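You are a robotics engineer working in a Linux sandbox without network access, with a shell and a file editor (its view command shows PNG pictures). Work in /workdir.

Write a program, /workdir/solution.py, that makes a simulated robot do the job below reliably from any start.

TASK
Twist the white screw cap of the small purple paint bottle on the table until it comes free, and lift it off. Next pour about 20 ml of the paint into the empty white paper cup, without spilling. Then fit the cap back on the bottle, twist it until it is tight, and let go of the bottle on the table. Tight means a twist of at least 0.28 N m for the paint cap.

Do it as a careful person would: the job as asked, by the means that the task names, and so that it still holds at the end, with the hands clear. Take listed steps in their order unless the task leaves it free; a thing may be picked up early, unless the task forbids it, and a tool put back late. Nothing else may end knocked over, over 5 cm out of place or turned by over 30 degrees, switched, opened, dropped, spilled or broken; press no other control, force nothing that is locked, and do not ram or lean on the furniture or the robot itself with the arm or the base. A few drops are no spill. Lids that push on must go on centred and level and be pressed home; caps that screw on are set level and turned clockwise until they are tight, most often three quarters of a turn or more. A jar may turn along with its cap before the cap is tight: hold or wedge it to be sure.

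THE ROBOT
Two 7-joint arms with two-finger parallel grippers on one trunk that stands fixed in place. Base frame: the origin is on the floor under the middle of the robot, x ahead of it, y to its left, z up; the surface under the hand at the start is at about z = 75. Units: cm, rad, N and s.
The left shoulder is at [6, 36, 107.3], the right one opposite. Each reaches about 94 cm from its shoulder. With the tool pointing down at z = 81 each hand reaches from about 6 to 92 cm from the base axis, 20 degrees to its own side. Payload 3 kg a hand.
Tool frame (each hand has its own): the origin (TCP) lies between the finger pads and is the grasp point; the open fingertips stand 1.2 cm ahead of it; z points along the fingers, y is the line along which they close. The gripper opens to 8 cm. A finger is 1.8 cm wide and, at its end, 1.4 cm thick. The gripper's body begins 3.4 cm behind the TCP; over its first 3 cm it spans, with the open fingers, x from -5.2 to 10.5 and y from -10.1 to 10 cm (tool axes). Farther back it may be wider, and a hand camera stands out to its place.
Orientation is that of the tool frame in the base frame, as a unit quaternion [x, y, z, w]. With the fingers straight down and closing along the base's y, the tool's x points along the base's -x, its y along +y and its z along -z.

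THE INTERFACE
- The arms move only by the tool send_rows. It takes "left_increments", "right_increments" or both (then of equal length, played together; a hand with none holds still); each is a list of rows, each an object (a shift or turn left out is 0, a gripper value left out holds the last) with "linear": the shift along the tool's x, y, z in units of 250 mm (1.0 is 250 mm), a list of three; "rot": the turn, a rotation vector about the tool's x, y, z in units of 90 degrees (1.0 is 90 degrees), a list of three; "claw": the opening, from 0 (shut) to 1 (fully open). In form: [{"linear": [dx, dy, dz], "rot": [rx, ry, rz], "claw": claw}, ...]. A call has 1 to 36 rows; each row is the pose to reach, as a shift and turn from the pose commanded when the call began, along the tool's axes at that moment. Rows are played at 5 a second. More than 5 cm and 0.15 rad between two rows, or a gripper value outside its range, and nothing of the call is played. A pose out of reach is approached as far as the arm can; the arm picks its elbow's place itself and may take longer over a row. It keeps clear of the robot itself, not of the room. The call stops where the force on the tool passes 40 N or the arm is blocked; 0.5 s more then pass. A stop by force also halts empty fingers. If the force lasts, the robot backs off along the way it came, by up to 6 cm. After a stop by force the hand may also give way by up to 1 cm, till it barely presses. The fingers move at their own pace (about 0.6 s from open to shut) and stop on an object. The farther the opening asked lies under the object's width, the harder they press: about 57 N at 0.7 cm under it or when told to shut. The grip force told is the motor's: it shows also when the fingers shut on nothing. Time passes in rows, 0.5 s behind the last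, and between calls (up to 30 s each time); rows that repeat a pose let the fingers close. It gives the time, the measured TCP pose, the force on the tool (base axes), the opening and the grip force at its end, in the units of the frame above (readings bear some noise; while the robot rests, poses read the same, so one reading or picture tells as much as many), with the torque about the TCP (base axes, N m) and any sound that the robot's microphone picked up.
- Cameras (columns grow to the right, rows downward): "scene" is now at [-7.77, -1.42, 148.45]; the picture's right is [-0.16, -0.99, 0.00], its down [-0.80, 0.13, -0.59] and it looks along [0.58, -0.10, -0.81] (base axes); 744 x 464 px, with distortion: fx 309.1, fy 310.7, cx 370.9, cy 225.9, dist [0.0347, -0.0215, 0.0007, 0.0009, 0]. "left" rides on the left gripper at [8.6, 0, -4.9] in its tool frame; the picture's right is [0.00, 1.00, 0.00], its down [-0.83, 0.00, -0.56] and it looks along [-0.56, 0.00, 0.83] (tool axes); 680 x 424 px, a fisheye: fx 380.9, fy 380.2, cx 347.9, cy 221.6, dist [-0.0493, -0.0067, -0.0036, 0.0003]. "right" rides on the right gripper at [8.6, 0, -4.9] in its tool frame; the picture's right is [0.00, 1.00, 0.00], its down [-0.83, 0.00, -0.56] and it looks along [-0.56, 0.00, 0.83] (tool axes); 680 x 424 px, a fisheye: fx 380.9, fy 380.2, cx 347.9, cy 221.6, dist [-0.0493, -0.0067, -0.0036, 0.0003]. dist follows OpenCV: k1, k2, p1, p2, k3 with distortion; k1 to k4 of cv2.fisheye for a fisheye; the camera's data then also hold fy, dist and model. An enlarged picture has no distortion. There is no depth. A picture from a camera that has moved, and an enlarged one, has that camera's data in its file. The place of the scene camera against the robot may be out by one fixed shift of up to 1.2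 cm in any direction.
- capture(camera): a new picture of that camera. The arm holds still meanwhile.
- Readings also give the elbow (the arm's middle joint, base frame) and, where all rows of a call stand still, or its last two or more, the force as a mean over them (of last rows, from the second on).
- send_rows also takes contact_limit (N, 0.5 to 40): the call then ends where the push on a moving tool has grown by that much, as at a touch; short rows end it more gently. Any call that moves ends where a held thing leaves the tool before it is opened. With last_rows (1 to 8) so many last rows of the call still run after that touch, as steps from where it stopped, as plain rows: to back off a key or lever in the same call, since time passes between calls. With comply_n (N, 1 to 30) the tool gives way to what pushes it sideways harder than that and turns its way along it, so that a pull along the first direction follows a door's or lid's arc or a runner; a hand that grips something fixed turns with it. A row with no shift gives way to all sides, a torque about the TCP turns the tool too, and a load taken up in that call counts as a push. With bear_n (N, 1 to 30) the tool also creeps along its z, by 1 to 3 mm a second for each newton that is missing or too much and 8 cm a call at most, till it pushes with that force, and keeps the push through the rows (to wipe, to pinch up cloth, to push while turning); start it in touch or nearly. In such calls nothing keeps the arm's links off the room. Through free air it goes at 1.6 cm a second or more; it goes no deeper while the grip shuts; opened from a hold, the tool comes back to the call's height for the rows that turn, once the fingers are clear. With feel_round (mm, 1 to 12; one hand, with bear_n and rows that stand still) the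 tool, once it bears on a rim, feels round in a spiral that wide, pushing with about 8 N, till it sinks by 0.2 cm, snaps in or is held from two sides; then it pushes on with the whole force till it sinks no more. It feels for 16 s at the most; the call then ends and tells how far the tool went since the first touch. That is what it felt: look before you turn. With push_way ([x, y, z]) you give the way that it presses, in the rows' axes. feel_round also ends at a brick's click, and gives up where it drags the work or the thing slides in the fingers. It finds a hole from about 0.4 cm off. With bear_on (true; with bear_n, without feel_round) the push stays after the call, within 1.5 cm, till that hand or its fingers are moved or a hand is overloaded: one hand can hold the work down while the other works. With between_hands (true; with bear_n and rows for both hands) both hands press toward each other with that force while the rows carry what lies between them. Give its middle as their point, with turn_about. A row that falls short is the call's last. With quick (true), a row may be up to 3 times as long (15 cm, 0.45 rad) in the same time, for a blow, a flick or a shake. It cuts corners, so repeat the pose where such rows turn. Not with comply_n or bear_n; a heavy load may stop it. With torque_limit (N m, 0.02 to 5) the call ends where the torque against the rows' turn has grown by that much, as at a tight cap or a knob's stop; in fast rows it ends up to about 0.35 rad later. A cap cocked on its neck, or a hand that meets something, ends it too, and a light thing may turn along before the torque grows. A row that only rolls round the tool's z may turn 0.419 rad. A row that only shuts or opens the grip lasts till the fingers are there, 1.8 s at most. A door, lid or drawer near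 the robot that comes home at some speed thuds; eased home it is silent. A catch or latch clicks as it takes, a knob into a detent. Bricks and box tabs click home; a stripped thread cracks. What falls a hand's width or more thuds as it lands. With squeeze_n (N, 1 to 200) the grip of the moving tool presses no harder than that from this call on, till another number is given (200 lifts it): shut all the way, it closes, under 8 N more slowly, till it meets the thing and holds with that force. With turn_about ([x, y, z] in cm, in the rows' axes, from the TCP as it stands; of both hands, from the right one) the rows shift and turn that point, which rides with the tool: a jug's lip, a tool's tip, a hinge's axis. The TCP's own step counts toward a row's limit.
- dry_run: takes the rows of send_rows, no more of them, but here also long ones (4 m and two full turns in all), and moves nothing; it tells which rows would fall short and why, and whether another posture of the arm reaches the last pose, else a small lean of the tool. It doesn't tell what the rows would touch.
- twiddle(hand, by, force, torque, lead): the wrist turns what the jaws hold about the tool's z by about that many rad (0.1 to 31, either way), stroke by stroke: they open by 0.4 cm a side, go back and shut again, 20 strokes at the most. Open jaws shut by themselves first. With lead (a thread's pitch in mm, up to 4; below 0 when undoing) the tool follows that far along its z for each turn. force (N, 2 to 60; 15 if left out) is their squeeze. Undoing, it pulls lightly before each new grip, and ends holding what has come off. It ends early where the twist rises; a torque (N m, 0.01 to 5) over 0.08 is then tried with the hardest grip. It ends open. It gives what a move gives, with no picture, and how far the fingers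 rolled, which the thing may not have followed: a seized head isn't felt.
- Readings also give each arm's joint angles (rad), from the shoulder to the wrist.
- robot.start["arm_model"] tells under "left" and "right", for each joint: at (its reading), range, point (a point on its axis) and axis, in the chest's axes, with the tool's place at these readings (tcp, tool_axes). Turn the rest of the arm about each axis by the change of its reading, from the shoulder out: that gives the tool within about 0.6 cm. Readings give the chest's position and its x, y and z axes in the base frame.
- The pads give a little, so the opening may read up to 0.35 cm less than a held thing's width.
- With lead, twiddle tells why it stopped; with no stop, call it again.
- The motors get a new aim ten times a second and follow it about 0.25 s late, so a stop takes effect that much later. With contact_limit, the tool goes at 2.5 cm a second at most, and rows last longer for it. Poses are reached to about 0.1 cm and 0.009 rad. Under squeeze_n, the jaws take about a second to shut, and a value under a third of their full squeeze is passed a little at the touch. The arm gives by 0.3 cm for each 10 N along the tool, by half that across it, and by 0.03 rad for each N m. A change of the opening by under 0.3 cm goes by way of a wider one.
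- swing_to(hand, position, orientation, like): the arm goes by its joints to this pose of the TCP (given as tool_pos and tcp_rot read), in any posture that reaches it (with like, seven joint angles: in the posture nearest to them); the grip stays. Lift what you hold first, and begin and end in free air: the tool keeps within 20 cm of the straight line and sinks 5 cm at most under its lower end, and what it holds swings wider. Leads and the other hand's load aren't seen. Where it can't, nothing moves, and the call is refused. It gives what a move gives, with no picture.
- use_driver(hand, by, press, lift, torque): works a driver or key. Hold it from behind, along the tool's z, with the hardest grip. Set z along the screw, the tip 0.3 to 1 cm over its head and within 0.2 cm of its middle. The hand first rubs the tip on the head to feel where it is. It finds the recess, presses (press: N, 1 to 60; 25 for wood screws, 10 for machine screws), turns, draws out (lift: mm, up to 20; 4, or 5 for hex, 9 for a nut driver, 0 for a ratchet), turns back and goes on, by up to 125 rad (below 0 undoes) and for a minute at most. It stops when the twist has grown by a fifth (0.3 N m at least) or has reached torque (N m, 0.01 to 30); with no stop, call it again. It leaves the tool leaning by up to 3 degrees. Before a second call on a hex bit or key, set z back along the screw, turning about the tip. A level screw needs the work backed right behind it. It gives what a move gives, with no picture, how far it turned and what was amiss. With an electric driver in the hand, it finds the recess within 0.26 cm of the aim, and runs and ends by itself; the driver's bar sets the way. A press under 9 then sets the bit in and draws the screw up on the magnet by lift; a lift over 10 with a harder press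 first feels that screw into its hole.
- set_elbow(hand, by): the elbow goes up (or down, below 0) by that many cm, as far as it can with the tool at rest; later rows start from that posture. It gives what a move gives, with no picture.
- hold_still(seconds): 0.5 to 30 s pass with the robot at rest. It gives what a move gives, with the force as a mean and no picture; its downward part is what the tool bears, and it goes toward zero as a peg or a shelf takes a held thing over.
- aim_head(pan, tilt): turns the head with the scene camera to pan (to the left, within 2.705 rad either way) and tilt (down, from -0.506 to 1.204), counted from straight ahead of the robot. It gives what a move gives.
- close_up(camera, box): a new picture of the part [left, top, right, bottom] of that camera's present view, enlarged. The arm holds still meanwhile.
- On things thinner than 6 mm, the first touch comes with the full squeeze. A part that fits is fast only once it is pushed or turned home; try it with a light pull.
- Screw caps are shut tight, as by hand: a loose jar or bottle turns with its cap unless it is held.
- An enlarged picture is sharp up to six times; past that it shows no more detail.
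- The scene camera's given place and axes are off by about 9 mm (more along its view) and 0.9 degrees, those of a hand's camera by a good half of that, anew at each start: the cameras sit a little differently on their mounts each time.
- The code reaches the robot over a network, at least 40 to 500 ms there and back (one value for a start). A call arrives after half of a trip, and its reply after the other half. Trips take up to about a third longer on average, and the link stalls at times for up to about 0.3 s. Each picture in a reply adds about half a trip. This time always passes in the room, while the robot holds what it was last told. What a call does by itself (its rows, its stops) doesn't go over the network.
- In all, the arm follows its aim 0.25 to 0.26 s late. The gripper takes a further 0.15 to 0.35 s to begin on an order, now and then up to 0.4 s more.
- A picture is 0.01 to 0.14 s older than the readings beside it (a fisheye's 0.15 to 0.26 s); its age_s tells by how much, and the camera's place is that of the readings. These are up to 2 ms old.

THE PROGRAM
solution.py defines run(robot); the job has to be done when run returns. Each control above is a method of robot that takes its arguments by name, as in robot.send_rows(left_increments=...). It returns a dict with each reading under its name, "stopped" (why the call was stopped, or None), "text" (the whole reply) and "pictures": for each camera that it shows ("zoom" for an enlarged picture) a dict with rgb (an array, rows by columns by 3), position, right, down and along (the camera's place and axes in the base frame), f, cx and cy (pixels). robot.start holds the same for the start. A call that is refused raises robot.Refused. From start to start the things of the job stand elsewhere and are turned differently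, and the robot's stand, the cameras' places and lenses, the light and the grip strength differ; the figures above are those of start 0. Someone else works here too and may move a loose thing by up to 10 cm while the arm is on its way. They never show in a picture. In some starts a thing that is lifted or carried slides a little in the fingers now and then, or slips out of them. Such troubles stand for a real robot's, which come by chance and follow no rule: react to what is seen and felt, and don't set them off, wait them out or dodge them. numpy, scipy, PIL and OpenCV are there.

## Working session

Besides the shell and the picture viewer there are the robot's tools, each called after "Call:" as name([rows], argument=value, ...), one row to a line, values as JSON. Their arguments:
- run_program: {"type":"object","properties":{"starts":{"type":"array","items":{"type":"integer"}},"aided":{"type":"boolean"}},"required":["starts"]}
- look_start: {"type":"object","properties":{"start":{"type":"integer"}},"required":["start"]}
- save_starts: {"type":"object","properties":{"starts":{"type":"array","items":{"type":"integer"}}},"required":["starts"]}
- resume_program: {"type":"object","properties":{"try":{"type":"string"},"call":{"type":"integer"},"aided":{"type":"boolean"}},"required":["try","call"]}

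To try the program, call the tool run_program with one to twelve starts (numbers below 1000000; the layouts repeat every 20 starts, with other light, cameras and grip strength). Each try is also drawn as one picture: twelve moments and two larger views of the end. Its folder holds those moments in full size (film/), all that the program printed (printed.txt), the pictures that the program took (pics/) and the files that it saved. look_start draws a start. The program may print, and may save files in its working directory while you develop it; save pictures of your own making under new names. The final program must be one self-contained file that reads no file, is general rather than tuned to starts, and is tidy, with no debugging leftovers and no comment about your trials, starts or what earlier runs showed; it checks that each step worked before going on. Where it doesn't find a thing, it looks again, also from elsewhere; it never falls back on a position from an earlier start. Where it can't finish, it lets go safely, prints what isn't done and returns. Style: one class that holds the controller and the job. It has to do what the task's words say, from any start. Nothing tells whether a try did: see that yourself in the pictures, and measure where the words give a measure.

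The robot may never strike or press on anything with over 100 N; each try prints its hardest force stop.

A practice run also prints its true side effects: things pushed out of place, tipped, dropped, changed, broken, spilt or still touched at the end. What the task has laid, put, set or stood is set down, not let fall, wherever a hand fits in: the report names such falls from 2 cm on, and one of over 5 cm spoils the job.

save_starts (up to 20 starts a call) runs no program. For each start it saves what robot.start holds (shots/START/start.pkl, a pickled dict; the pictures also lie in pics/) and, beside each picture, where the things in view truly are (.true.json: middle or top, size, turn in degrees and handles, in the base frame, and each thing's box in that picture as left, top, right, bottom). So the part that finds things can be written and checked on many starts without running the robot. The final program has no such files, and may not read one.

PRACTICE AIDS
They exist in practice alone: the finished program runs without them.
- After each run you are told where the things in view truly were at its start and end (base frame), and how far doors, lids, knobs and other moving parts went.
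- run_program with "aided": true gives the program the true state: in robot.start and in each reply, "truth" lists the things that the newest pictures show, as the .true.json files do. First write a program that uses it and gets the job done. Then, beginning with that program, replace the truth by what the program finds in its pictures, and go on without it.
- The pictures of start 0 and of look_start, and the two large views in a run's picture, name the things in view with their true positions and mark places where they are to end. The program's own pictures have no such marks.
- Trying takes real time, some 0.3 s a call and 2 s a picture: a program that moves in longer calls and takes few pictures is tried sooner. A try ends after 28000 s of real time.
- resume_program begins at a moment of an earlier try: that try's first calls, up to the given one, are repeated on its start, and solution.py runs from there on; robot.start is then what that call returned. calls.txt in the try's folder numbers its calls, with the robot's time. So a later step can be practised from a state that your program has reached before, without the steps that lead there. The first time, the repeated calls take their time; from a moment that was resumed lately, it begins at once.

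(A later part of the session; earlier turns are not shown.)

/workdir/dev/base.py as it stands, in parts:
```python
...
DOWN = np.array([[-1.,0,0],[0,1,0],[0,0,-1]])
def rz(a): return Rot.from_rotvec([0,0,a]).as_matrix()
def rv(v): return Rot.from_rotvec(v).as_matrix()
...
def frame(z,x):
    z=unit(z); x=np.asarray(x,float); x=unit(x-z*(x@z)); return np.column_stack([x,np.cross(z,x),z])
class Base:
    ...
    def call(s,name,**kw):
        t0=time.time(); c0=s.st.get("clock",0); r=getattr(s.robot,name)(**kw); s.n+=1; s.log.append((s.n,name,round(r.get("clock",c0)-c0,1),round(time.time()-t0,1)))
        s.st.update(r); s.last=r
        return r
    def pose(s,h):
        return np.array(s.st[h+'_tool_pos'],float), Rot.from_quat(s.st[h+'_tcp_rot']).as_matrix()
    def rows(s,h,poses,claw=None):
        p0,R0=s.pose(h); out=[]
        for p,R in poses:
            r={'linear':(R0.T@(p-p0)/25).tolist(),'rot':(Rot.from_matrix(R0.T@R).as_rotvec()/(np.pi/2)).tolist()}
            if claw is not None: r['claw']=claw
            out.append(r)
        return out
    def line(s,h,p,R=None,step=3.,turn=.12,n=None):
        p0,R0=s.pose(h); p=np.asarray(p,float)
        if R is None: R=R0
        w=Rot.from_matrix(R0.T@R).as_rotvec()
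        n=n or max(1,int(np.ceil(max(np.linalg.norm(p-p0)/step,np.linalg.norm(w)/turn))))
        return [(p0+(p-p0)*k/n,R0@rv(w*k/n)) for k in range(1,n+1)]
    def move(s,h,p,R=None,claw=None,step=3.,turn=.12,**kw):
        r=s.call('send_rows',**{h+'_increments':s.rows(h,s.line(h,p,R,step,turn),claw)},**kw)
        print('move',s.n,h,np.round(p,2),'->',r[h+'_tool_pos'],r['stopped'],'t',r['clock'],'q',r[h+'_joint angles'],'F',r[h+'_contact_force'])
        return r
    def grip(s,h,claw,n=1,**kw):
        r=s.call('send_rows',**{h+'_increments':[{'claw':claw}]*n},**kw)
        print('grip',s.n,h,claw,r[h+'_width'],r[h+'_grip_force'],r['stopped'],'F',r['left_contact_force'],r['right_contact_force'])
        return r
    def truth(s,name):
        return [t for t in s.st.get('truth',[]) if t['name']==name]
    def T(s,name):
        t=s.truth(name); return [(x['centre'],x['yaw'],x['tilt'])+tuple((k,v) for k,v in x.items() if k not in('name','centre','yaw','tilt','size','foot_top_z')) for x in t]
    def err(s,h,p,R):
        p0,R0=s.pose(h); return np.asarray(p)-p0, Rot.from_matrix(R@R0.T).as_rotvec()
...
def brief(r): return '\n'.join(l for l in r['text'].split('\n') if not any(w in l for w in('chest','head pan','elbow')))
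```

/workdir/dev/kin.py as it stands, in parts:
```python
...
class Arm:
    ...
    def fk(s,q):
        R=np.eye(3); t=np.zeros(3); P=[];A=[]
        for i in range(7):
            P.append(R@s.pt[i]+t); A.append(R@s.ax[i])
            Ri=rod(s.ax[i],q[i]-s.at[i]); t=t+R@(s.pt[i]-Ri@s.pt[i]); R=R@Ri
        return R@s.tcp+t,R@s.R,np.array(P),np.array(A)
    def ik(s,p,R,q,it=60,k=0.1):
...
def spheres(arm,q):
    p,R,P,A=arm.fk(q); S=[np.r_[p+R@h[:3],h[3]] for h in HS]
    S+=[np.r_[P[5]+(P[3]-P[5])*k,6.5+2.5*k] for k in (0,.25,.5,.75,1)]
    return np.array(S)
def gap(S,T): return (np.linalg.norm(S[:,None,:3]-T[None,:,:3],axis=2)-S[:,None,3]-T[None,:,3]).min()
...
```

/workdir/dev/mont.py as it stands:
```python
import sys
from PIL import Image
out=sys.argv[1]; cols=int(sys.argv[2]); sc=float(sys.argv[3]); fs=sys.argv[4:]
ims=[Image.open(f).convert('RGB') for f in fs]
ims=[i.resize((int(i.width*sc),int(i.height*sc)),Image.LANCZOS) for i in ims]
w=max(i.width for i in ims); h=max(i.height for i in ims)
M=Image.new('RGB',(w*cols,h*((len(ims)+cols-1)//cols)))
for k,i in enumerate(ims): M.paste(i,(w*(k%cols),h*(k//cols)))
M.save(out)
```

```bash
cd /workdir; for d in runs/00[67]*; do echo $d; ls -l --time-style=full-iso $d/printed.txt $d/solution.py | cut -c30-; cat $d/times.txt | tr -d "'\n "; echo; grep -v -E '^(left_|right_(tcp|cont|grip|ft))' $d/printed.txt | cut -c1-260; done
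```

```text
runs/006_start1
1 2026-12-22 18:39:45.828168698 +0000 runs/006_start1/printed.txt
1 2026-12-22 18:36:04.092218524 +0000 runs/006_start1/solution.py
(1,aim_head,1.3,1.1)(2,send_rows,1.8,1.5)(3,send_rows,1.4,1.0)(4,capture,0.0,1.5)(5,close_up,0.0,1.2)(6,send_rows,3.1,2.5)(7,capture,0.0,1.8)(8,send_rows,2.4,1.9)(9,capture,0.0,3.2)(10,send_rows,4.8,3.8)(11,capture,0.0,1.9)(12,send_rows,1.5,1.3)(13,send_rows,0.8,1.5)(14,send_rows,1.2,1.4)(15,capture,0.0,1.8)(16,send_rows,1.4,2.0)(17,send_rows,2.2,3.4)(18,send_rows,0.8,2.0)(19,swing_to,4.3,7.0)(20,send_rows,2.4,4.5)(21,capture,0.0,1.8)(22,capture,0.0,2.2)(23,send_rows,2.3,3.1)(24,send_rows,0.8,1.2)(25,send_rows,1.5,3.0)(26,capture,0.0,2.0)(27,capture,0.0,2.1)(28,send_rows,1.1,1.7)(29,send_rows,0.8,1.6)(30,send_rows,0.8,1.7)(31,send_rows,0.8,1.8)(32,send_rows,0.8,1.7)(33,send_rows,0.8,2.6)(34,send_rows,2.3,5.0)(35,send_rows,2.8,6.3)(36,send_rows,2.8,7.3)(37,twiddle,18.4,32.9)(38,send_rows,1.8,4.6)(39,capture,0.0,1.9)(40,send_rows,1.4,2.4)(41,send_rows,1.6,2.3)(42,twiddle,40.5,65.4)(43,send_rows,1.2,2.4)(44,send_rows,0.8,1.3)(45,send_rows,0.8,1.4)(46,send_rows,0.8,1.5)(47,send_rows,0.8,1.5)(48,send_rows,0.8,1.6)(49,send_rows,0.9,1.6)(50,send_rows,0.9,2.7)(51,send_rows,0.8,1.6)(52,send_rows,0.8,1.4)(53,send_rows,0.9,1.4)(54,send_rows,0.8,1.8)
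move 2 right [ 48 -36 108] -> [48.04, -36.27, 108.09] None t 3.1 q [0.033, -0.394, -0.038, 2.457, -0.014, 1.077, 0.005] F [0.8, 0.1, -0.3]
move 3 left [ 52  36 108] -> [51.99, 35.96, 107.99] None t 4.5 q [0.017, -0.271, -0.017, 2.344, -0.003, 1.066, 0.003] F [-0.6, -1.1, -0.4]
move 6 right [ 62.6   0.6 100. ] -> [62.67, 1.01, 100.05] None t 7.6 q [0.375, 0.466, 0.243, 1.62, -0.127, 1.072, -0.391] F [-0.2, -1.2, -0.5]
move 8 right [62.6  0.6 89. ] -> [62.4, 0.44, 88.93] None t 10.0 q [0.262, 0.616, 0.358, 1.71, -0.267, 0.866, -1.19] F [-0.1, 0.5, 0.6]
move 10 right [62.6  0.6 89. ] -> [62.52, 0.75, 89.0] None t 14.8 q [0.693, 0.592, -0.133, 1.71, 0.101, 0.843, 1.391] F [0.3, -0.2, -0.5]
move 12 right [62.6  0.6 84. ] -> [62.59, 0.42, 83.98] None t 16.3 q [0.681, 0.675, -0.122, 1.712, 0.112, 0.759, 1.375] F [-0.2, -0.1, 0.8]
move 13 right [62.6  0.6 84. ] -> [62.59, 0.6, 83.91] None t 17.1 q [0.682, 0.679, -0.122, 1.707, 0.112, 0.761, 1.379] F [0.0, 0.5, -0.6]
grip 14 right 0 2.57 54.5 None F [0.3, -0.2, 0.3] [-0.1, -0.4, 0.3]
move 16 right [62.6  0.6 86. ] -> [62.66, 0.53, 86.0] None t 19.7 q [0.684, 0.642, -0.126, 1.71, 0.106, 0.796, 1.381] F [1.2, -0.9, -0.5]
move 17 right [50.  0. 93.] -> [50.1, -0.01, 93.0] None t 21.9 q [0.806, 0.25, -0.124, 2.136, 0.044, 0.759, 1.527] F [-0.7, -0.1, -1.3]
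move 18 right [50.  0. 93.] -> [49.97, 0.11, 93.08] None t 22.7 q [0.808, 0.248, -0.122, 2.136, 0.044, 0.759, 1.529] F [-0.4, -0.4, -1.8]
clock: 27.0
right_tool_pos: [49.97, 0.08, 93.03]
right_width: 2.56
right_joint angles: [0.806, 0.248, -0.122, 2.138, 0.044, 0.757, 1.529]
move 20 left [50.  9. 88.] -> [50.11, 9.25, 88.19] None t 29.4 q [0.37, 0.52, -0.223, 2.334, 1.772, 1.62, -2.824] F [-1.1, 0.0, 0.1]
[([50.0, 0.1, 88.5], 111.0, 0)] [([50.0, 0.1, 92.5], 111.0, 0)]
move 23 left [50.  0. 88.] -> [49.79, -0.23, 87.83] None t 31.7 q [0.463, 0.555, -0.103, 2.26, 1.943, 1.497, -2.819] F [-0.2, -0.3, -0.7]
move 24 left [50.  0. 88.] -> [50.04, 0.03, 87.98] None t 32.5 q [0.459, 0.553, -0.106, 2.258, 1.937, 1.499, -2.813] F [-0.3, -0.1, -0.4]
grip 25 left 0 3.23 54.1 None F [0.0, -0.7, 0.6] [-0.3, 0.1, 0.2]
roll 28 -0.03 None z [49.99, 0.08, 93.02] q7 1.499 T [-0.01, -0.16, -0.37] [-0.01, 0.09, 0.37] F [2.0, 0.9, -0.1] w 2.56 3.23 [([50.0, 0.1, 88.5], 111.0, 0)] [([50.0, 0.1, 92.5], 112.0, 0)] 
roll 29 -0.03 None z [50.0, 0.09, 93.02] q7 1.484 T [-0.01, -0.13, -0.53] [0.0, 0.03, 0.53] F [0.6, 0.8, 0.6] w 2.56 3.24 [([50.0, 0.1, 88.5], 112.0, 0)] [([50.0, 0.1, 92.5], 113.0, 0)] 
roll 30 -0.04 None z [50.0, 0.1, 93.02] q7 1.442 T [-0.07, -0.09, -0.49] [0.06, 0.06, 0.5] F [0.8, 0.2, 0.1] w 2.56 3.24 [([50.0, 0.1, 88.5], 112.0, 0)] [([50.0, 0.1, 92.5], 116.0, 0)] 
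roll 31 -0.1 None z [50.01, 0.17, 93.02] q7 1.346 T [-0.01, -0.08, -0.41] [0.03, -0.02, 0.45] F [1.4, 0.1, 0.1] w 2.56 3.24 [([50.0, 0.1, 88.5], 112.0, 0)] [([50.0, 0.2, 92.5], 121.0, 0)] 
roll 32 -0.1 None z [49.94, 0.09, 93.08] q7 1.243 T [-0.02, -0.11, -0.29] [-0.02, 0.0, 0.3] F [2.6, -0.1, -1.2] w 2.56 3.24 [([50.0, 0.1, 88.6], 112.0, 0)] [([50.0, 0.1, 92.6], 128.0, 0)] 
roll 33 -0.1 None z [49.98, 0.13, 93.06] q7 1.143 T [0.0, -0.06, -0.14] [-0.05, 0.01, 0.19] F [2.5, -1.4, -1.4] w 2.56 3.24 [([50.0, 0.1, 88.5], 112.0, 0)] [([50.0, 0.2, 92.6], 134.0, 0)] 
roll 34 -1 None z [50.01, 0.13, 93.15] q7 0.176 T [0.02, -0.07, -0.04] [-0.03, 0.03, -0.03] F [0.8, -0.1, -0.2] w 2.56 3.24 [([50.0, 0.1, 88.6], 111.0, 0)] [([50.0, 0.1, 92.7], -169.0, 0)] 
roll 35 -1.5 None z [49.98, 0.16, 93.19] q7 -1.297 T [-0.03, -0.05, 0.01] [-0.01, -0.06, 0.02] F [2.7, -0.5, -1.5] w 2.56 3.24 [([50.0, 0.2, 88.5], 111.0, 0)] [([50.0, 0.2, 92.7], -83.0, 0)] 
roll 36 -1.5 None z [50.03, 0.15, 93.28] q7 -2.752 T [-0.01, -0.12, 0.01] [-0.02, 0.07, -0.07] F [1.5, -1.1, 0.5] w 2.56 3.24 [([50.0, 0.1, 88.5], 111.0, 0)] [([50.0, 0.1, 92.8], 3.0, 0)] 
clock: 65.4
right_tool_pos: [50.0, 0.16, 93.96]
right_width: 2.63
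right_joint angles: [-0.117, 0.342, 0.833, 2.117, -0.351, 0.824, -3.648]
fingers rolled: -4.189
strokes: 2
stopped: it has come off its thread and is still held
[([50.0, 0.1, 88.5], 111.0, 0)] [([50.0, 0.2, 93.5], -117.0, 0)]
move 38 right [50.    0.16 96.96] -> [49.92, 0.02, 97.05] None t 67.2 q [-0.271, 0.325, 1.0, 2.101, -0.358, 0.895, -3.644] F [0.1, -0.5, -0.5]
[([50.0, 0.1, 88.5], 111.0, 0)] [([49.9, 0.0, 96.5], -117.0, 0)]
move 40 right [50.    0.16 94.26] -> [49.98, 0.33, 94.21] None t 68.6 q [-0.222, 0.387, 0.949, 2.107, -0.428, 0.85, -3.595] F [0.0, 0.2, -0.8]
move 41 right [50.    0.16 93.06] -> [50.0, 0.33, 94.08] stopped in row 5 (right hand): the force on the tool changed by as much as was asked; the commanded pose now lies on the row's line, as far along as the tool got t 70.2 q [-0.218, 0.391, 0.946, 2.107, -0
[([50.0, 0.1, 88.4], 111.0, 0)] [([50.0, 0.3, 93.6], -117.0, 0)]
clock: 110.7
right_tool_pos: [50.0, 0.26, 93.58]
right_mean force: [0.06, 0.13, 0.02]
right_width: 4.1
right_joint angles: [0.22, 0.272, 0.482, 2.122, -0.187, 0.791, -0.991]
fingers rolled: 9.948
strokes: 5
stopped: the twist at the wrist rose to the torque asked for
[([50.0, 0.1, 88.4], 112.0, 1)] [([50.0, 0.2, 92.4], 30.0, 1)]
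grip 43 right 0 2.55 54.4 None F [0.5, 0.3, -0.2] [0.6, 0.1, -0.6]
roll 44 0.01 None z [50.0, 0.26, 93.58] q7 -0.981 T [0.0, 0.02, 0.19] [0.0, 0.0, -0.15] F [0.1, 0.4, 0.2] w 2.55 3.24 [([50.0, 0.1, 88.4], 112.0, 1)] [([50.0, 0.2, 92.4], 30.0, 1)] 
roll 45 0.01 None z [49.99, 0.26, 93.58] q7 -0.977 T [0.02, 0.01, 0.22] [-0.03, -0.02, -0.18] F [0.4, 0.4, -0.6] w 2.55 3.24 [([50.0, 0.1, 88.4], 111.0, 1)] [([50.0, 0.2, 92.4], 29.0, 1)] 
roll 46 0.01 None z [49.95, 0.28, 93.52] q7 -0.969 T [0.01, -0.05, 0.36] [0.0, -0.03, -0.33] F [1.6, -0.4, 0.8] w 2.55 3.24 [([50.0, 0.1, 88.4], 111.0, 1)] [([50.0, 0.2, 92.4], 29.0, 1)] 
roll 47 0.02 None z [49.97, 0.29, 93.56] q7 -0.955 T [0.02, 0.02, 0.51] [-0.03, -0.04, -0.51] F [1.0, -1.5, 0.0] w 2.55 3.24 [([50.0, 0.1, 88.4], 111.0, 1)] [([50.0, 0.2, 92.4], 28.0, 1)] 
roll 48 0.02 None z [49.98, 0.29, 93.56] q7 -0.934 T [0.03, 0.04, 0.5] [0.0, -0.06, -0.51] F [1.4, -0.1, 0.6] w 2.55 3.24 [([50.0, 0.2, 88.4], 111.0, 1)] [([50.0, 0.2, 92.4], 27.0, 1)] 
roll 49 0.03 None z [49.99, 0.29, 93.56] q7 -0.906 T [-0.01, 0.02, 0.5] [-0.03, -0.04, -0.54] F [1.0, -0.5, 0.0] w 2.55 3.24 [([50.0, 0.2, 88.4], 111.0, 1)] [([50.0, 0.2, 92.4], 25.0, 1)] 
roll 50 0.05 None z [49.98, 0.29, 93.63] q7 -0.866 T [0.06, -0.02, 0.75] [0.0, -0.04, -0.78] F [0.6, 0.4, 1.6] w 2.55 3.24 [([50.0, 0.1, 88.5], 110.0, 1)] [([50.0, 0.2, 92.5], 23.0, 1)] 
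roll 51 0.05 None z [50.0, 0.27, 93.59] q7 -0.82 T [-0.04, 0.01, 0.85] [-0.08, -0.02, -0.84] F [-0.3, -1.0, -0.2] w 2.55 3.21 [([50.0, 0.1, 88.4], 108.0, 1)] [([50.0, 0.2, 92.4], 20.0, 1)] 
roll 52 0.1 None z [50.06, 0.23, 93.59] q7 -0.73 T [-0.01, 0.06, 0.99] [-0.04, 0.0, -0.99] F [-1.1, -2.1, -0.1] w 2.55 3.21 [([50.0, 0.1, 88.4], 105.0, 1)] [([50.0, 0.1, 92.4], 17.0, 1)] 
roll 53 0.1 None z [50.02, 0.25, 93.58] q7 -0.623 T [-0.02, 0.02, 0.88] [-0.02, -0.03, -0.88] F [1.0, 0.1, -0.1] w 2.59 3.21 [([50.0, 0.0, 88.4], 105.0, 0)] [([50.0, 0.1, 92.4], 18.0, 0)] 
roll 54 0.1 None z [50.05, 0.28, 93.57] q7 -0.538 T [0.01, 0.02, 0.92] [0.0, -0.02, -0.91] F [0.6, 0.1, 0.0] w 2.52 3.22 [([50.0, 0.0, 88.4], 105.0, 0)] [([50.0, 0.0, 92.4], 18.0, 0)] 
                                                                                                                                                                                                                                                                    
runs/006_start3
8 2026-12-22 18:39:36.339243113 +0000 runs/006_start3/printed.txt
1 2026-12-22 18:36:03.593170934 +0000 runs/006_start3/solution.py
(1,aim_head,1.4,1.3)(2,send_rows,1.6,1.2)(3,send_rows,2.3,1.5)(4,capture,0.0,1.9)(5,close_up,0.0,1.4)(6,send_rows,3.6,2.1)(7,capture,0.0,1.8)(8,send_rows,3.3,2.1)(9,capture,0.0,2.8)(10,send_rows,4.9,3.9)(11,capture,0.0,1.8)(12,send_rows,1.6,1.7)(13,send_rows,0.9,0.7)(14,send_rows,2.0,2.2)(15,capture,0.0,1.7)(16,send_rows,1.4,2.3)(17,send_rows,1.7,3.7)(18,send_rows,0.8,1.4)(19,swing_to,4.4,7.4)(20,send_rows,2.2,4.1)(21,capture,0.0,2.0)(22,capture,0.0,2.0)(23,send_rows,2.4,3.2)(24,send_rows,0.8,1.4)(25,send_rows,1.5,3.4)(26,capture,0.0,1.9)(27,capture,0.0,1.9)(28,send_rows,1.3,2.1)(29,send_rows,1.0,2.2)(30,send_rows,0.9,1.9)(31,send_rows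,1.0,2.3)(32,send_rows,0.9,2.4)(33,send_rows,0.8,2.1)(34,send_rows,2.3,5.8)(35,send_rows,2.8,7.2)(36,send_rows,2.9,8.1)(37,twiddle,18.0,37.0)(38,send_rows,1.9,5.1)(39,capture,0.0,2.1)(40,send_rows,1.5,3.2)(41,send_rows,3.0,6.2)(42,twiddle,17.2,36.6)(43,send_rows,1.3,2.9)(44,send_rows,0.8,1.7)(45,send_rows,0.8,1.7)(46,send_rows,0.9,1.8)(47,send_rows,0.9,1.8)(48,send_rows,0.9,1.8)(49,send_rows,0.8,2.6)(50,send_rows,0.9,2.1)(51,send_rows,0.9,2.2)(52,send_rows,0.9,2.4)(53,send_rows,0.8,2.1)(54,send_rows,0.9,1.8)
move 2 right [ 48 -36 108] -> [48.0, -36.14, 107.98] None t 3.0 q [0.003, -0.396, -0.005, 2.461, -0.002, 1.075, -0.002] F [0.5, 1.0, -0.5]
move 3 left [ 52  36 108] -> [52.01, 36.15, 108.15] None t 5.3 q [0.12, -0.272, -0.119, 2.34, -0.033, 1.072, 0.021] F [0.1, 0.2, -0.4]
move 6 right [ 50.8  -5.  100. ] -> [50.93, -4.73, 100.05] None t 8.9 q [0.346, 0.082, 0.267, 2.161, -0.03, 0.904, -0.417] F [-0.5, 0.1, -0.5]
move 8 right [50.8 -5.  89. ] -> [50.7, -5.09, 88.98] None t 12.2 q [0.283, 0.274, 0.316, 2.244, -0.133, 0.637, -1.225] F [0.0, 0.5, 0.1]
move 10 right [50.8 -5.  89. ] -> [50.84, -5.03, 89.02] None t 17.1 q [0.656, 0.264, -0.051, 2.241, 0.016, 0.639, 1.47] F [-0.5, -0.8, 0.6]
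move 12 right [50.8 -5.  84. ] -> [50.82, -4.97, 84.03] None t 18.7 q [0.646, 0.374, -0.038, 2.241, 0.035, 0.524, 1.45] F [0.3, 0.0, -0.5]
move 13 right [50.8 -5.  84. ] -> [50.84, -4.96, 84.02] None t 19.6 q [0.653, 0.375, -0.045, 2.238, 0.024, 0.529, 1.461] F [-0.2, 0.1, 0.8]
grip 14 right 0 2.58 53.3 None F [-0.5, 0.4, -0.5] [-0.3, -0.7, -0.5]
move 16 right [50.8 -5.  86. ] -> [50.71, -4.9, 85.92] None t 23.0 q [0.653, 0.33, -0.044, 2.246, 0.03, 0.564, 1.466] F [-1.4, 0.5, -0.7]
move 17 right [50.  0. 93.] -> [49.92, -0.06, 92.95] None t 24.7 q [0.709, 0.243, -0.023, 2.145, 0.007, 0.752, 1.552] F [0.0, -0.4, -0.7]
move 18 right [50.  0. 93.] -> [49.97, -0.05, 92.99] None t 25.5 q [0.707, 0.244, -0.023, 2.143, 0.007, 0.752, 1.55] F [-0.2, 0.5, -0.7]
clock: 29.9
right_tool_pos: [49.96, -0.05, 93.0]
right_width: 2.58
right_joint angles: [0.707, 0.243, -0.023, 2.143, 0.007, 0.752, 1.55]
move 20 left [50.  9. 88.] -> [50.05, 8.93, 87.87] None t 32.1 q [0.368, 0.534, -0.216, 2.327, 1.773, 1.625, -2.834] F [-0.2, 0.9, 0.0]
[([50.0, 0.0, 88.4], -177.0, 0)] [([50.0, 0.0, 92.4], -177.0, 0)]
move 23 left [50.  0. 88.] -> [49.92, 0.09, 87.93] None t 34.5 q [0.485, 0.553, -0.133, 2.265, 1.951, 1.515, -2.813] F [-0.6, -0.3, 0.0]
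move 24 left [50.  0. 88.] -> [50.09, -0.01, 88.06] None t 35.3 q [0.489, 0.55, -0.133, 2.262, 1.951, 1.503, -2.806] F [0.4, -1.1, -0.1]
grip 25 left 0 3.23 53.5 None F [-2.6, -0.5, -0.3] [3.5, 0.3, -0.4]
roll 28 -0.03 None z [50.01, -0.12, 92.99] q7 1.532 T [0.05, -0.1, -0.21] [-0.02, 0.02, 0.19] F [1.5, 1.3, -1.2] w 2.58 3.23 [([50.0, -0.1, 88.4], -177.0, 0)] [([50.0, -0.1, 92.4], -176.0, 0)] 
roll 29 -0.03 None z [50.06, -0.03, 93.0] q7 1.511 T [0.08, -0.06, -0.46] [0.01, 0.07, 0.49] F [0.1, 2.0, 0.0] w 2.58 3.26 [([50.1, 0.0, 88.4], -176.0, 0)] [([50.1, 0.0, 92.4], -175.0, 0)] 
roll 30 -0.04 None z [50.07, -0.01, 92.97] q7 1.473 T [0.0, -0.05, -0.49] [0.0, 0.06, 0.47] F [-0.3, 1.5, -0.1] w 2.58 3.26 [([50.1, 0.0, 88.4], -175.0, 0)] [([50.1, 0.0, 92.4], -173.0, 0)] 
roll 31 -0.1 None z [50.08, -0.04, 92.97] q7 1.368 T [0.0, -0.05, -0.3] [0.07, 0.06, 0.27] F [-0.5, 2.4, 0.3] w 2.58 3.23 [([50.1, -0.1, 88.4], -170.0, 0)] [([50.1, 0.0, 92.4], -167.0, 0)] 
roll 32 -0.1 None z [50.04, -0.06, 92.98] q7 1.269 T [0.01, -0.05, -0.28] [-0.01, -0.03, 0.31] F [1.5, 0.3, -1.1] w 2.58 3.15 [([50.0, -0.1, 88.4], -164.0, 0)] [([50.0, -0.1, 92.4], -161.0, 0)] 
roll 33 -0.1 None z [50.07, -0.02, 92.98] q7 1.178 T [0.1, 0.01, -0.49] [-0.08, -0.02, 0.45] F [0.2, 0.3, -0.3] w 2.58 3.15 [([50.1, 0.0, 88.4], -163.0, 0)] [([50.1, 0.0, 92.4], -155.0, 0)] 
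roll 34 -1 None z [50.02, 0.01, 93.08] q7 0.194 T [0.01, 0.0, 0.0] [-0.07, -0.05, 0.0] F [1.0, -1.4, 0.3] w 2.58 3.15 [([50.0, 0.0, 88.4], -164.0, 0)] [([50.0, 0.0, 92.5], -97.0, 0)] 
roll 35 -1.5 None z [50.07, -0.06, 93.2] q7 -1.257 T [-0.01, 0.07, 0.02] [-0.06, -0.05, -0.01] F [0.1, -1.7, -0.4] w 2.58 3.15 [([50.1, -0.1, 88.4], -164.0, 0)] [([50.1, 0.0, 92.6], -12.0, 0)] 
roll 36 -1.5 None z [50.1, -0.05, 93.29] q7 -2.709 T [0.01, 0.07, 0.01] [0.02, 0.03, 0.02] F [-1.5, -0.1, 1.0] w 2.58 3.15 [([50.1, -0.1, 88.4], -164.0, 0)] [([50.1, -0.1, 92.7], 74.0, 0)] 
clock: 68.7
right_tool_pos: [50.1, -0.07, 93.99]
right_width: 2.6
right_joint angles: [-0.126, 0.342, 0.836, 2.115, -0.346, 0.829, -3.649]
fingers rolled: -4.189
strokes: 2
stopped: it has come off its thread and is still held
[([50.1, -0.1, 88.4], -164.0, 0)] [([50.1, -0.1, 93.4], -45.0, 0)]
move 38 right [50.1  -0.07 96.99] -> [50.09, -0.08, 97.03] None t 70.6 q [-0.271, 0.33, 0.997, 2.094, -0.356, 0.902, -3.641] F [-0.3, -0.5, -0.6]
[([50.1, -0.1, 88.4], -164.0, 0)] [([50.1, -0.1, 96.4], -45.0, 0)]
move 40 right [50.1  -0.07 94.29] -> [50.03, 0.04, 94.2] None t 72.1 q [-0.229, 0.386, 0.951, 2.11, -0.421, 0.853, -3.597] F [-0.4, 0.2, -0.1]
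move 41 right [50.1  -0.07 93.09] -> [50.1, -0.19, 93.37] stopped in row 12 (right hand): the force on the tool changed by as much as was asked; the commanded pose now lies on the row's line, as far along as the tool got t 75.1 q [-0.23, 0.4, 0.942, 2.119, -0.
[([50.1, -0.2, 88.5], -164.0, 1)] [([50.1, -0.2, 92.8], -45.0, 1)]
clock: 92.3
right_tool_pos: [50.09, -0.17, 93.09]
right_mean force: [0.15, 0.08, -0.13]
right_width: 4.12
right_joint angles: [0.304, 0.267, 0.386, 2.129, -0.138, 0.778, -0.134]
fingers rolled: 4.573
strokes: 3
stopped: the twist at the wrist rose to the torque asked for
[([50.1, -0.2, 88.5], -164.0, 1)] [([50.1, -0.2, 92.5], 47.0, 1)]
grip 43 right 0 2.57 52.9 None F [-0.6, 0.1, 0.0] [-0.7, -0.1, 0.0]
roll 44 0.01 None z [50.09, -0.17, 93.08] q7 -0.129 T [0.0, -0.02, 0.1] [0.0, -0.02, -0.08] F [0.5, 0.5, -0.4] w 2.57 3.15 [([50.1, -0.2, 88.5], -164.0, 1)] [([50.1, -0.2, 92.5], 46.0, 1)] 
roll 45 0.01 None z [50.07, -0.17, 93.09] q7 -0.12 T [-0.01, 0.01, 0.25] [-0.02, -0.05, -0.24] F [-0.5, 0.2, 0.3] w 2.57 3.14 [([50.0, -0.2, 88.5], -164.0, 1)] [([50.1, -0.2, 92.5], 46.0, 1)] 
roll 46 0.01 None z [50.06, -0.17, 93.09] q7 -0.113 T [0.02, -0.02, 0.31] [0.02, -0.07, -0.34] F [0.8, 0.4, 0.1] w 2.57 3.14 [([50.0, -0.2, 88.5], -165.0, 1)] [([50.1, -0.2, 92.5], 46.0, 1)] 
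roll 47 0.02 None z [50.06, -0.18, 93.12] q7 -0.101 T [0.0, -0.03, 0.54] [-0.02, -0.02, -0.47] F [1.4, -0.5, -0.1] w 2.57 3.14 [([50.0, -0.2, 88.5], -165.0, 1)] [([50.1, -0.2, 92.5], 45.0, 1)] 
roll 48 0.02 None z [50.06, -0.17, 93.13] q7 -0.082 T [-0.03, -0.01, 0.48] [-0.01, -0.03, -0.53] F [0.7, 0.2, 0.2] w 2.57 3.14 [([50.0, -0.2, 88.5], -165.0, 1)] [([50.1, -0.2, 92.5], 44.0, 1)] 
roll 49 0.03 None z [50.06, -0.15, 93.08] q7 -0.054 T [-0.01, 0.03, 0.68] [-0.06, -0.03, -0.68] F [0.4, -1.0, -0.5] w 2.57 3.14 [([50.0, -0.1, 88.5], -165.0, 1)] [([50.0, -0.2, 92.5], 42.0, 1)] 
roll 50 0.05 None z [50.06, -0.21, 93.08] q7 -0.01 T [0.02, 0.04, 0.69] [0.02, -0.07, -0.71] F [0.7, -0.3, 0.4] w 2.56 3.14 [([50.0, -0.2, 88.5], -165.0, 1)] [([50.0, -0.2, 92.5], 42.0, 1)] 
roll 51 0.05 None z [50.08, -0.16, 93.09] q7 0.038 T [0.02, 0.03, 0.82] [0.01, -0.05, -0.82] F [0.3, 0.0, 0.0] w 2.56 3.14 [([50.0, -0.2, 88.5], -165.0, 1)] [([50.0, -0.2, 92.5], 41.0, 1)] 
roll 52 0.1 None z [50.05, -0.2, 93.08] q7 0.129 T [0.08, 0.1, 0.85] [0.01, -0.03, -0.87] F [-0.3, 0.5, 0.2] w 2.57 3.14 [([50.1, -0.2, 88.5], -165.0, 1)] [([50.1, -0.2, 92.5], 41.0, 0)] 
roll 53 0.1 None z [50.05, -0.17, 93.08] q7 0.232 T [0.04, 0.06, 0.83] [-0.04, -0.13, -0.83] F [1.9, 0.0, -0.1] w 2.62 3.14 [([50.0, -0.2, 88.5], -165.0, 1)] [([50.0, -0.2, 92.5], 41.0, 1)] 
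roll 54 0.1 None z [50.07, -0.19, 93.08] q7 0.33 T [0.01, 0.05, 0.63] [-0.02, -0.07, -0.66] F [-0.9, 0.3, 0.0] w 2.61 3.14 [([50.1, -0.2, 88.5], -165.0, 1)] [([50.1, -0.2, 92.5], 42.0, 1)] 
                                                                                                                                                                                                                                                                    
```

```bash
cd /workdir && ls runs/006_start1/pics/*.png | xargs -n1 basename | tr '\n' ' '; python3 dev/mont.py dev/v.png 4 0.62 $(ls runs/006_start1/pics/*.png | grep -v 000_ | grep -v scene) $(ls runs/006_start3/pics/*left.png | tail -2)
```

```text
000_left.png 000_right.png 000_scene.png 004_scene.png 005_zoom.png 007_right.png 010_right.png 012_right.png 017_right.png 025_left.png 026_right.png 031_left.png 032_right.png 047_right.png 
```

View /workdir/dev/v.png

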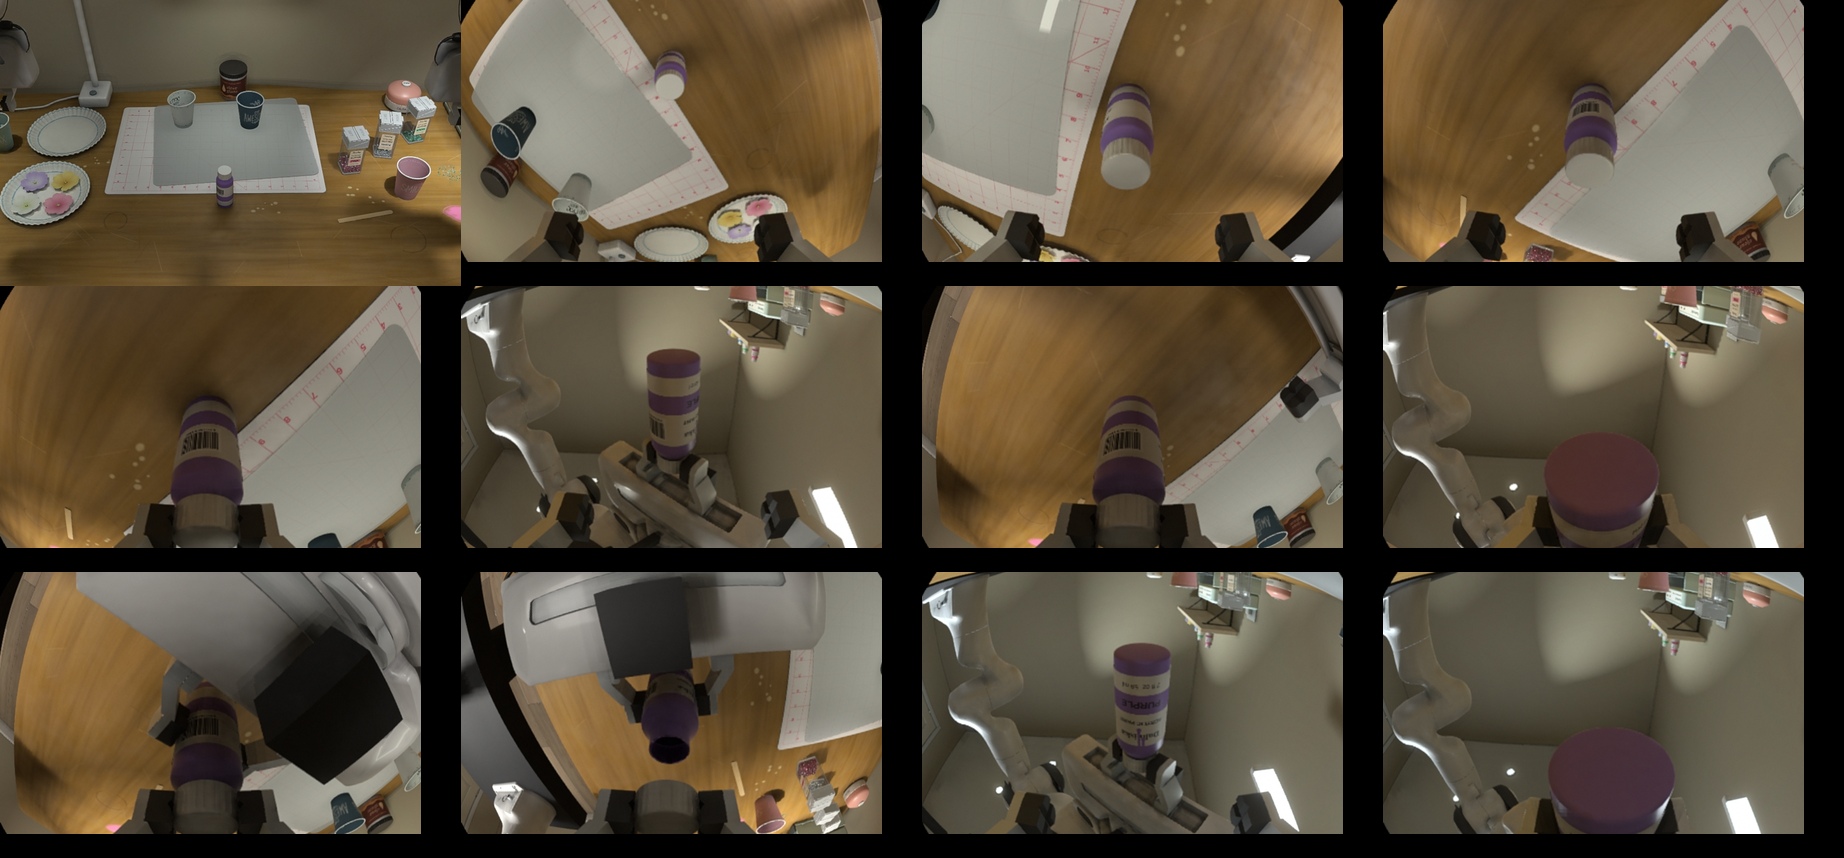

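```bash
cd /workdir && cat > dev/e6.py <<'E'
Y=lambda d: rz(np.radians(d))@DOWN
def hdg(d): return np.array([np.cos(np.radians(d)),np.sin(np.radians(d)),0])
UP=np.array([0,0,1.])
class S(Base):
    meta=[]
    def note(s,label):
        s.meta.append(dict(label=label,n=s.n,**{k:s.st[k] for k in s.st if k.endswith(('tool_pos','tcp_rot','width','clock'))},truth=[t for t in s.st['truth'] if t['name'] in('paint bottle','paint cap','paper cup')]))
    def cap(s,cam,label):
        c=s.call('capture',camera=cam)['pictures'][cam]; s.note(label); print('pic',s.n,label,s.T('paint bottle'),s.T('paint cap'),s.st['left_width'],s.st['right_width']); return c
    def get(s,name):
        t=[t for t in s.truth(name) if name!='paper cup' or t['yaw']!=-90.0]
        if t: setattr(s,name,np.array(t[0]['centre']))
        return getattr(s,name)
    def to(s,h,p,R,tol=.1,**kw):
        r=s.move(h,p,R,**kw)
        for k in range(2):
            if r['stopped'] or np.linalg.norm(s.err(h,p,R)[0])<tol: break
            r=s.move(h,p,R)
        if r['stopped']: raise RuntimeError(r['stopped'])
    def path(s,h,poses,**kw):
        r=s.call('send_rows',**{h+'_increments':s.rows(h,poses)},**kw)
        print('path',s.n,h,r['stopped'],'t',r['clock'],'err',*s.err(h,*poses[-1]),'q',r[h+'_joint angles'],[l for l in r['text'].split('\n') if 'short' in l])
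        if r['stopped']: raise RuntimeError(r['stopped'])
    def roll(s,angs,lead=.4,**kw):
        R0=s.pose('right')[1]
        r=s.call('send_rows',right_increments=[{'rot':[0,0,a/(np.pi/2)],'linear':[0,0,a/2/np.pi*lead/25]} for a in angs],**kw)
        print('roll',s.n,round(angs[-1],2),r['stopped'],r['right_tool_pos'],'q7',r['right_joint angles'][6],'T',r['right_ft_torque'][2],r['left_ft_torque'][2],'F',r['right_contact_force'],'w',r['right_width'],r['left_width'],s.T('paint bottle'),s.T('paint cap'),[l for l in r['text'].split('\n') if not l.startswith(('left','right','chest','head','clock','stopped'))]); return r
def run(robot):
    s=S(robot)
    try: go(s)
    except RuntimeError as e:
        print('ABORT',e,brief(s.last)); s.call('hold_still',seconds=2); s.cap('right','ab'); s.cap('left','ab'); s.cap('scene','ab')
    finally: open('times.txt','w').write('\n'.join(map(str,s.log))); json.dump(s.meta,open('meta.json','w')); print(' '*3000)
def go(s):
    b=s.get('paint bottle'); s.get('paper cup'); key=int(round(b[0]*10))%3
    s.call('aim_head',pan=0.,tilt=0.75)
    RB=frame([0,-1,0],[0,0,-1]); H=np.array([50,0,88.5])
    s.call('send_rows',right_increments=s.rows('right',s.line('right',[46,-40,108],n=12)),left_increments=s.rows('left',s.line('left',[46,40,108],n=12)))
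    s.call('close_up',camera='scene',box=[242,130,502,292]); s.note('scene')
    az=np.degrees(np.arctan2(b[1]+36,b[0]-6)); y0=az-98
    s.move('right',[b[0],b[1],100],Y(az+20),step=4,turn=.14); s.cap('right','far'); b=s.get('paint bottle')
    s.move('right',[b[0],b[1],89],Y(az+50)); s.cap('right','near1'); b=s.get('paint bottle')
    s.move('right',[b[0],b[1],89],Y(y0),turn=.14); s.cap('right','near2'); b=s.get('paint bottle')
    s.to('right',[b[0],b[1],86.5],Y(y0),claw=.7,tol=.3); s.cap('right','near3'); b=s.get('paint bottle')
    s.to('right',b+[0,0,4.6],Y(y0),step=1.5,tol=.07)
    s.grip('right',0,squeeze_n=200)
    s.cap('right','gripped')
    s.to('right',b+[0,0,7],Y(y0),step=1,tol=9)
    s.to('right',H+[0,0,5],Y(-62),step=2,tol=9)
    r=s.call('swing_to',hand='left',position=[50,26,102],orientation=Rot.from_matrix(RB).as_quat().tolist(),like=[.3,.2,-.45,2.45,1.4,1.7,-2.6])
    H=s.pose('right')[0]-[0,0,5]
    s.to('left',H+[0,8,0],RB,tol=9)
    s.cap('left','pre1'); s.cap('right','lifted')
    s.to('left',H+[0,3.5,0],RB,tol=9); s.cap('left','pre2')
    s.to('left',H,RB,step=1.5)
    s.grip('left',0,squeeze_n=200)
    s.cap('left','held')
    s.roll(-np.r_[np.arange(1,8)*.08,.56+np.arange(1,17)*.3])
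    p,R=s.pose('right'); r=s.move('right',p+[0,0,1.5],R,step=.25,contact_limit=4); print(s.T('paint bottle'),s.T('paint cap'))
    if r['stopped']:
        s.move('right',p,R)
        r=s.call('twiddle',hand='right',by=-6,force=40,lead=-4); print(brief(r)); print(s.T('paint bottle'),s.T('paint cap'))
        q,R=s.pose('right'); s.move('right',q+[0,0,1.5],R,step=.25,contact_limit=4)
    R=Y(245); P=p
    s.to('right',p+[0,0,3.5],R); s.cap('right','mouth0'); s.cap('left','open')
    HB=s.pose('left')[0]
    C=s.get('paper cup')+[0,0,3.6]
    W=np.array([50,max(C[1],0)+14,96])
    s.to('right',p+[0,-12,4.5],R,tol=9)
    s.to('left',W,RB,tol=9,step=2)
    RV=frame(hdg(35)*np.sin(np.radians(40))-UP*np.cos(np.radians(40)),-UP)@rz(np.radians(172))
    V=lambda: C+hdg(-90)*11.5+UP*18-RV@[8.6,0,-4.9]
    s.to('right',V(),RV,tol=.5); c=s.cap('right','cup')
    C2=s.get('paper cup')+[0,0,3.6]
    if np.linalg.norm(C2-C)>1:
        print('CUP MOVED',C,C2); C=C2; s.to('right',V(),RV,tol=.5); c=s.cap('right','cup')
    def zoom(label): s.zoom('right',C-[0,0,0],85,c); s.note(label)
    zoom('empty')
    hd=hdg(-110)
    def pp(deg,phi=-35):
        t=np.radians(deg); R=rv(np.cross(UP,hd)*t)@frame(hd,-UP)@rv([np.radians(phi),0,0])
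        lip=C+hd*.6+UP*max(2.4,1.3+8.8*np.cos(t))
        return lip-R@[-4.8,0,0]-1.1*(hd*np.cos(t)-UP*np.sin(t)),R
    s.to('left',*pp(50),step=2,turn=.07,tol=.3)
    zoom('t50'); s.cap('left','t50'); print('cup',s.T('paper cup'))
    s.path('left',[pp(d) for d in np.arange(54,89,4)]+[pp(88)])
    t0=s.st['clock']
    while s.st['clock']-t0<(6,9,12)[key]:
        zoom('pour'); s.call('hold_still',seconds=.5)
    zoom('pour'); print('tilt',key,s.T('paint bottle'))
    s.path('left',[pp(d) for d in np.arange(81,52,-7)])
    zoom('back'); s.call('hold_still',seconds=1.5); zoom('back')
    s.to('left',*pp(25,-20),turn=.08,tol=9); zoom('back')
    s.to('left',W,RB,step=2,turn=.07,tol=9)
    r=s.call('hold_still',seconds=30); print('WEIGHT',r['left_mean force'])
    zoom('final')
    s.to('right',P+[0,-12,4.5],R,tol=9)
    s.to('left',HB,RB,step=2)
    s.to('right',P+[0,0,3.5],R); s.cap('right','mouth1'); s.cap('left','back')
    d=s.get('paint bottle')-s.get('paint cap'); d[2]=0; p=s.pose('right')[0]+(d if np.linalg.norm(d)>.15 else 0); p[2]=P[2]
    s.to('right',p+[0,0,1.3],R,tol=.08); s.cap('right','mouth2')
    s.move('right',p-[0,0,.6],R,step=.12,contact_limit=4); print(s.T('paint bottle'),s.T('paint cap'),P)
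    s.cap('right','set')
    if s.pose('right')[0][2]>P[2]+.35:
        r=s.call('send_rows',right_increments=[{}]*3,bear_n=5,feel_round=4); print('FEEL',brief(r)); print(s.T('paint bottle'),s.T('paint cap'))
    s.roll(np.r_[np.arange(1,14)*.3,3.9+np.arange(1,19)*.08],torque_limit=.2)
    for k in range(10):
        if (s.st['right_ft_torque'][2]-s.st['left_ft_torque'][2])/2>.43: break
        s.roll([.04])
    s.cap('right','tight')
    s.grip('left',1); s.to('left',HB+[0,16,4],RB,tol=9)
    s.cap('right','lifted2')
    R=rz(np.radians(y0+62))@s.pose('right')[1]
    s.to('right',b+[0,0,6],R,step=2,tol=.3)
    s.move('right',b+[0,0,4],R,step=.2,contact_limit=3)
    s.grip('right',.7); s.to('right',b+[0,0,20],R,tol=9); s.cap('right','end')
E
cat dev/base.py dev/e6.py > solution.py; cat > dev/k6.py <<'E'
from kin import *
import json
L=Arm('left'); Rr=Arm('right'); UP=np.array([0,0,1.])
def hdg(d): return np.array([np.cos(np.radians(d)),np.sin(np.radians(d)),0])
RB=frame([0,-1,0],[0,0,-1]); hd=hdg(-110)
RV=frame(hdg(35)*np.sin(np.radians(40))-UP*np.cos(np.radians(40)),-UP)@rz(np.radians(172))
for c in ([88.2,10.5],[83.6,-8.2],[73,-18.6],[67,-1.9],[71.5,5.4],[84.4,13.6],[78,11.2]):
    C=np.r_[c,82.4]
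    def pp(deg,phi=-35):
        t=np.radians(deg); R=rv(np.cross(UP,hd)*t)@frame(hd,-UP)@rv([np.radians(phi),0,0])
        lip=C+hd*.6+UP*max(2.4,1.3+8.8*np.cos(t))
        return lip-R@[-4.8,0,0]-1.1*(hd*np.cos(t)-UP*np.sin(t)),R
    qr,e,m=Rr.ik(np.array([50,-12,98.]),rz(np.radians(245))@DOWN,[-.3,.35,.9,2.1,-.35,.9,-3.5])
    qr,e,m=Rr.path(qr,C+hdg(-90)*11.5+UP*18-RV@[8.6,0,-4.9],RV); T=spheres(Rr,qr)
    q,_,_=L.path([0.52,.56,-.165,2.26,1.96,1.53,-2.8],np.array([50,max(C[1],0)+14,96]),RB)
    p0,R0=L.fk(q)[:2]; p1,R1=pp(50); w=Rot.from_matrix(R0.T@R1).as_rotvec(); g=[];lo=[]
    for p,R in [(p0+(p1-p0)*k,R0@rv(w*k)) for k in (0,.25,.5,.75,1)]+[pp(70),pp(90)]:
        q,e2,m2=L.path(q,p,R,n=4); S=spheres(L,q); g.append(gap(S,T)); lo.append((S[:,2]-S[:,3]).min())
    print(c,qr.round(1),round(e,3),'gap',np.round(g,1),'low',np.round(lo),q.round(1),round(e2,3))
E
cd dev; python3 k6.py
```

```text
[88.2, 10.5] [-0.2  1.3  0.9  1.1 -1.1  0.5 -3.1] 0.0 gap [31.1 23.1 16.7 13.9 13.  11.4  9.6] low [85. 84. 83. 83. 82. 83. 83.] [ 0.4  1.1 -0.2  1.1  0.5  0.3 -2. ] 0.0
[83.6, -8.2] [-0.8  1.2  1.1  1.6 -1.3  0.4 -3.1] 0.0 gap [34.9 26.9 20.2 15.8 13.  11.4  9.6] low [85. 84. 83. 83. 82. 83. 83.] [ 0.6  1.2 -0.3  0.9  0.3  0.4 -1.5] 0.0
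[73, -18.6] [-1.2  1.1  1.2  2.1 -1.4  0.3 -3.1] 0.118 gap [40.5 32.4 25.  18.5 13.  11.4  9.6] low [85. 84. 83. 83. 82. 83. 83.] [ 1.   1.1 -0.5  1.2  0.5  0.4 -1.4] 0.0
[67, -1.9] [-0.8  0.8  1.   2.1 -1.8  0.2 -2.4] 0.008 gap [22.9 19.6 16.6 14.9 13.  10.3  8.4] low [85. 84. 83. 83. 82. 83. 83.] [ 1.   0.7 -0.4  1.9  1.   0.  -2.2] 0.0
[71.5, 5.4] [-0.6  0.8  0.9  1.9 -1.6  0.2 -2.4] 0.0 gap [22.2 18.4 15.8 14.3 13.  10.6  8.3] low [85. 84. 83. 83. 82. 83. 83.] [ 0.6  0.7 -0.1  1.9  0.8 -0.  -2.2] 0.0
[84.4, 13.6] [-0.2  1.2  0.9  1.3 -1.2  0.4 -2.9] 0.0 gap [28.7 21.6 16.3 13.9 13.  11.4  9.2] low [85. 84. 83. 83. 82. 83. 83.] [ 0.3  0.9 -0.1  1.4  0.5  0.2 -2.1] 0.0
[78, 11.2] [-0.3  1.   0.9  1.6 -1.4  0.3 -2.6] 0.0 gap [25.  19.6 15.9 14.  13.  11.3  8.8] low [85. 84. 83. 83. 82. 83. 83.] [ 0.4  0.8 -0.   1.7  0.6  0.1 -2.1] 0.0
```

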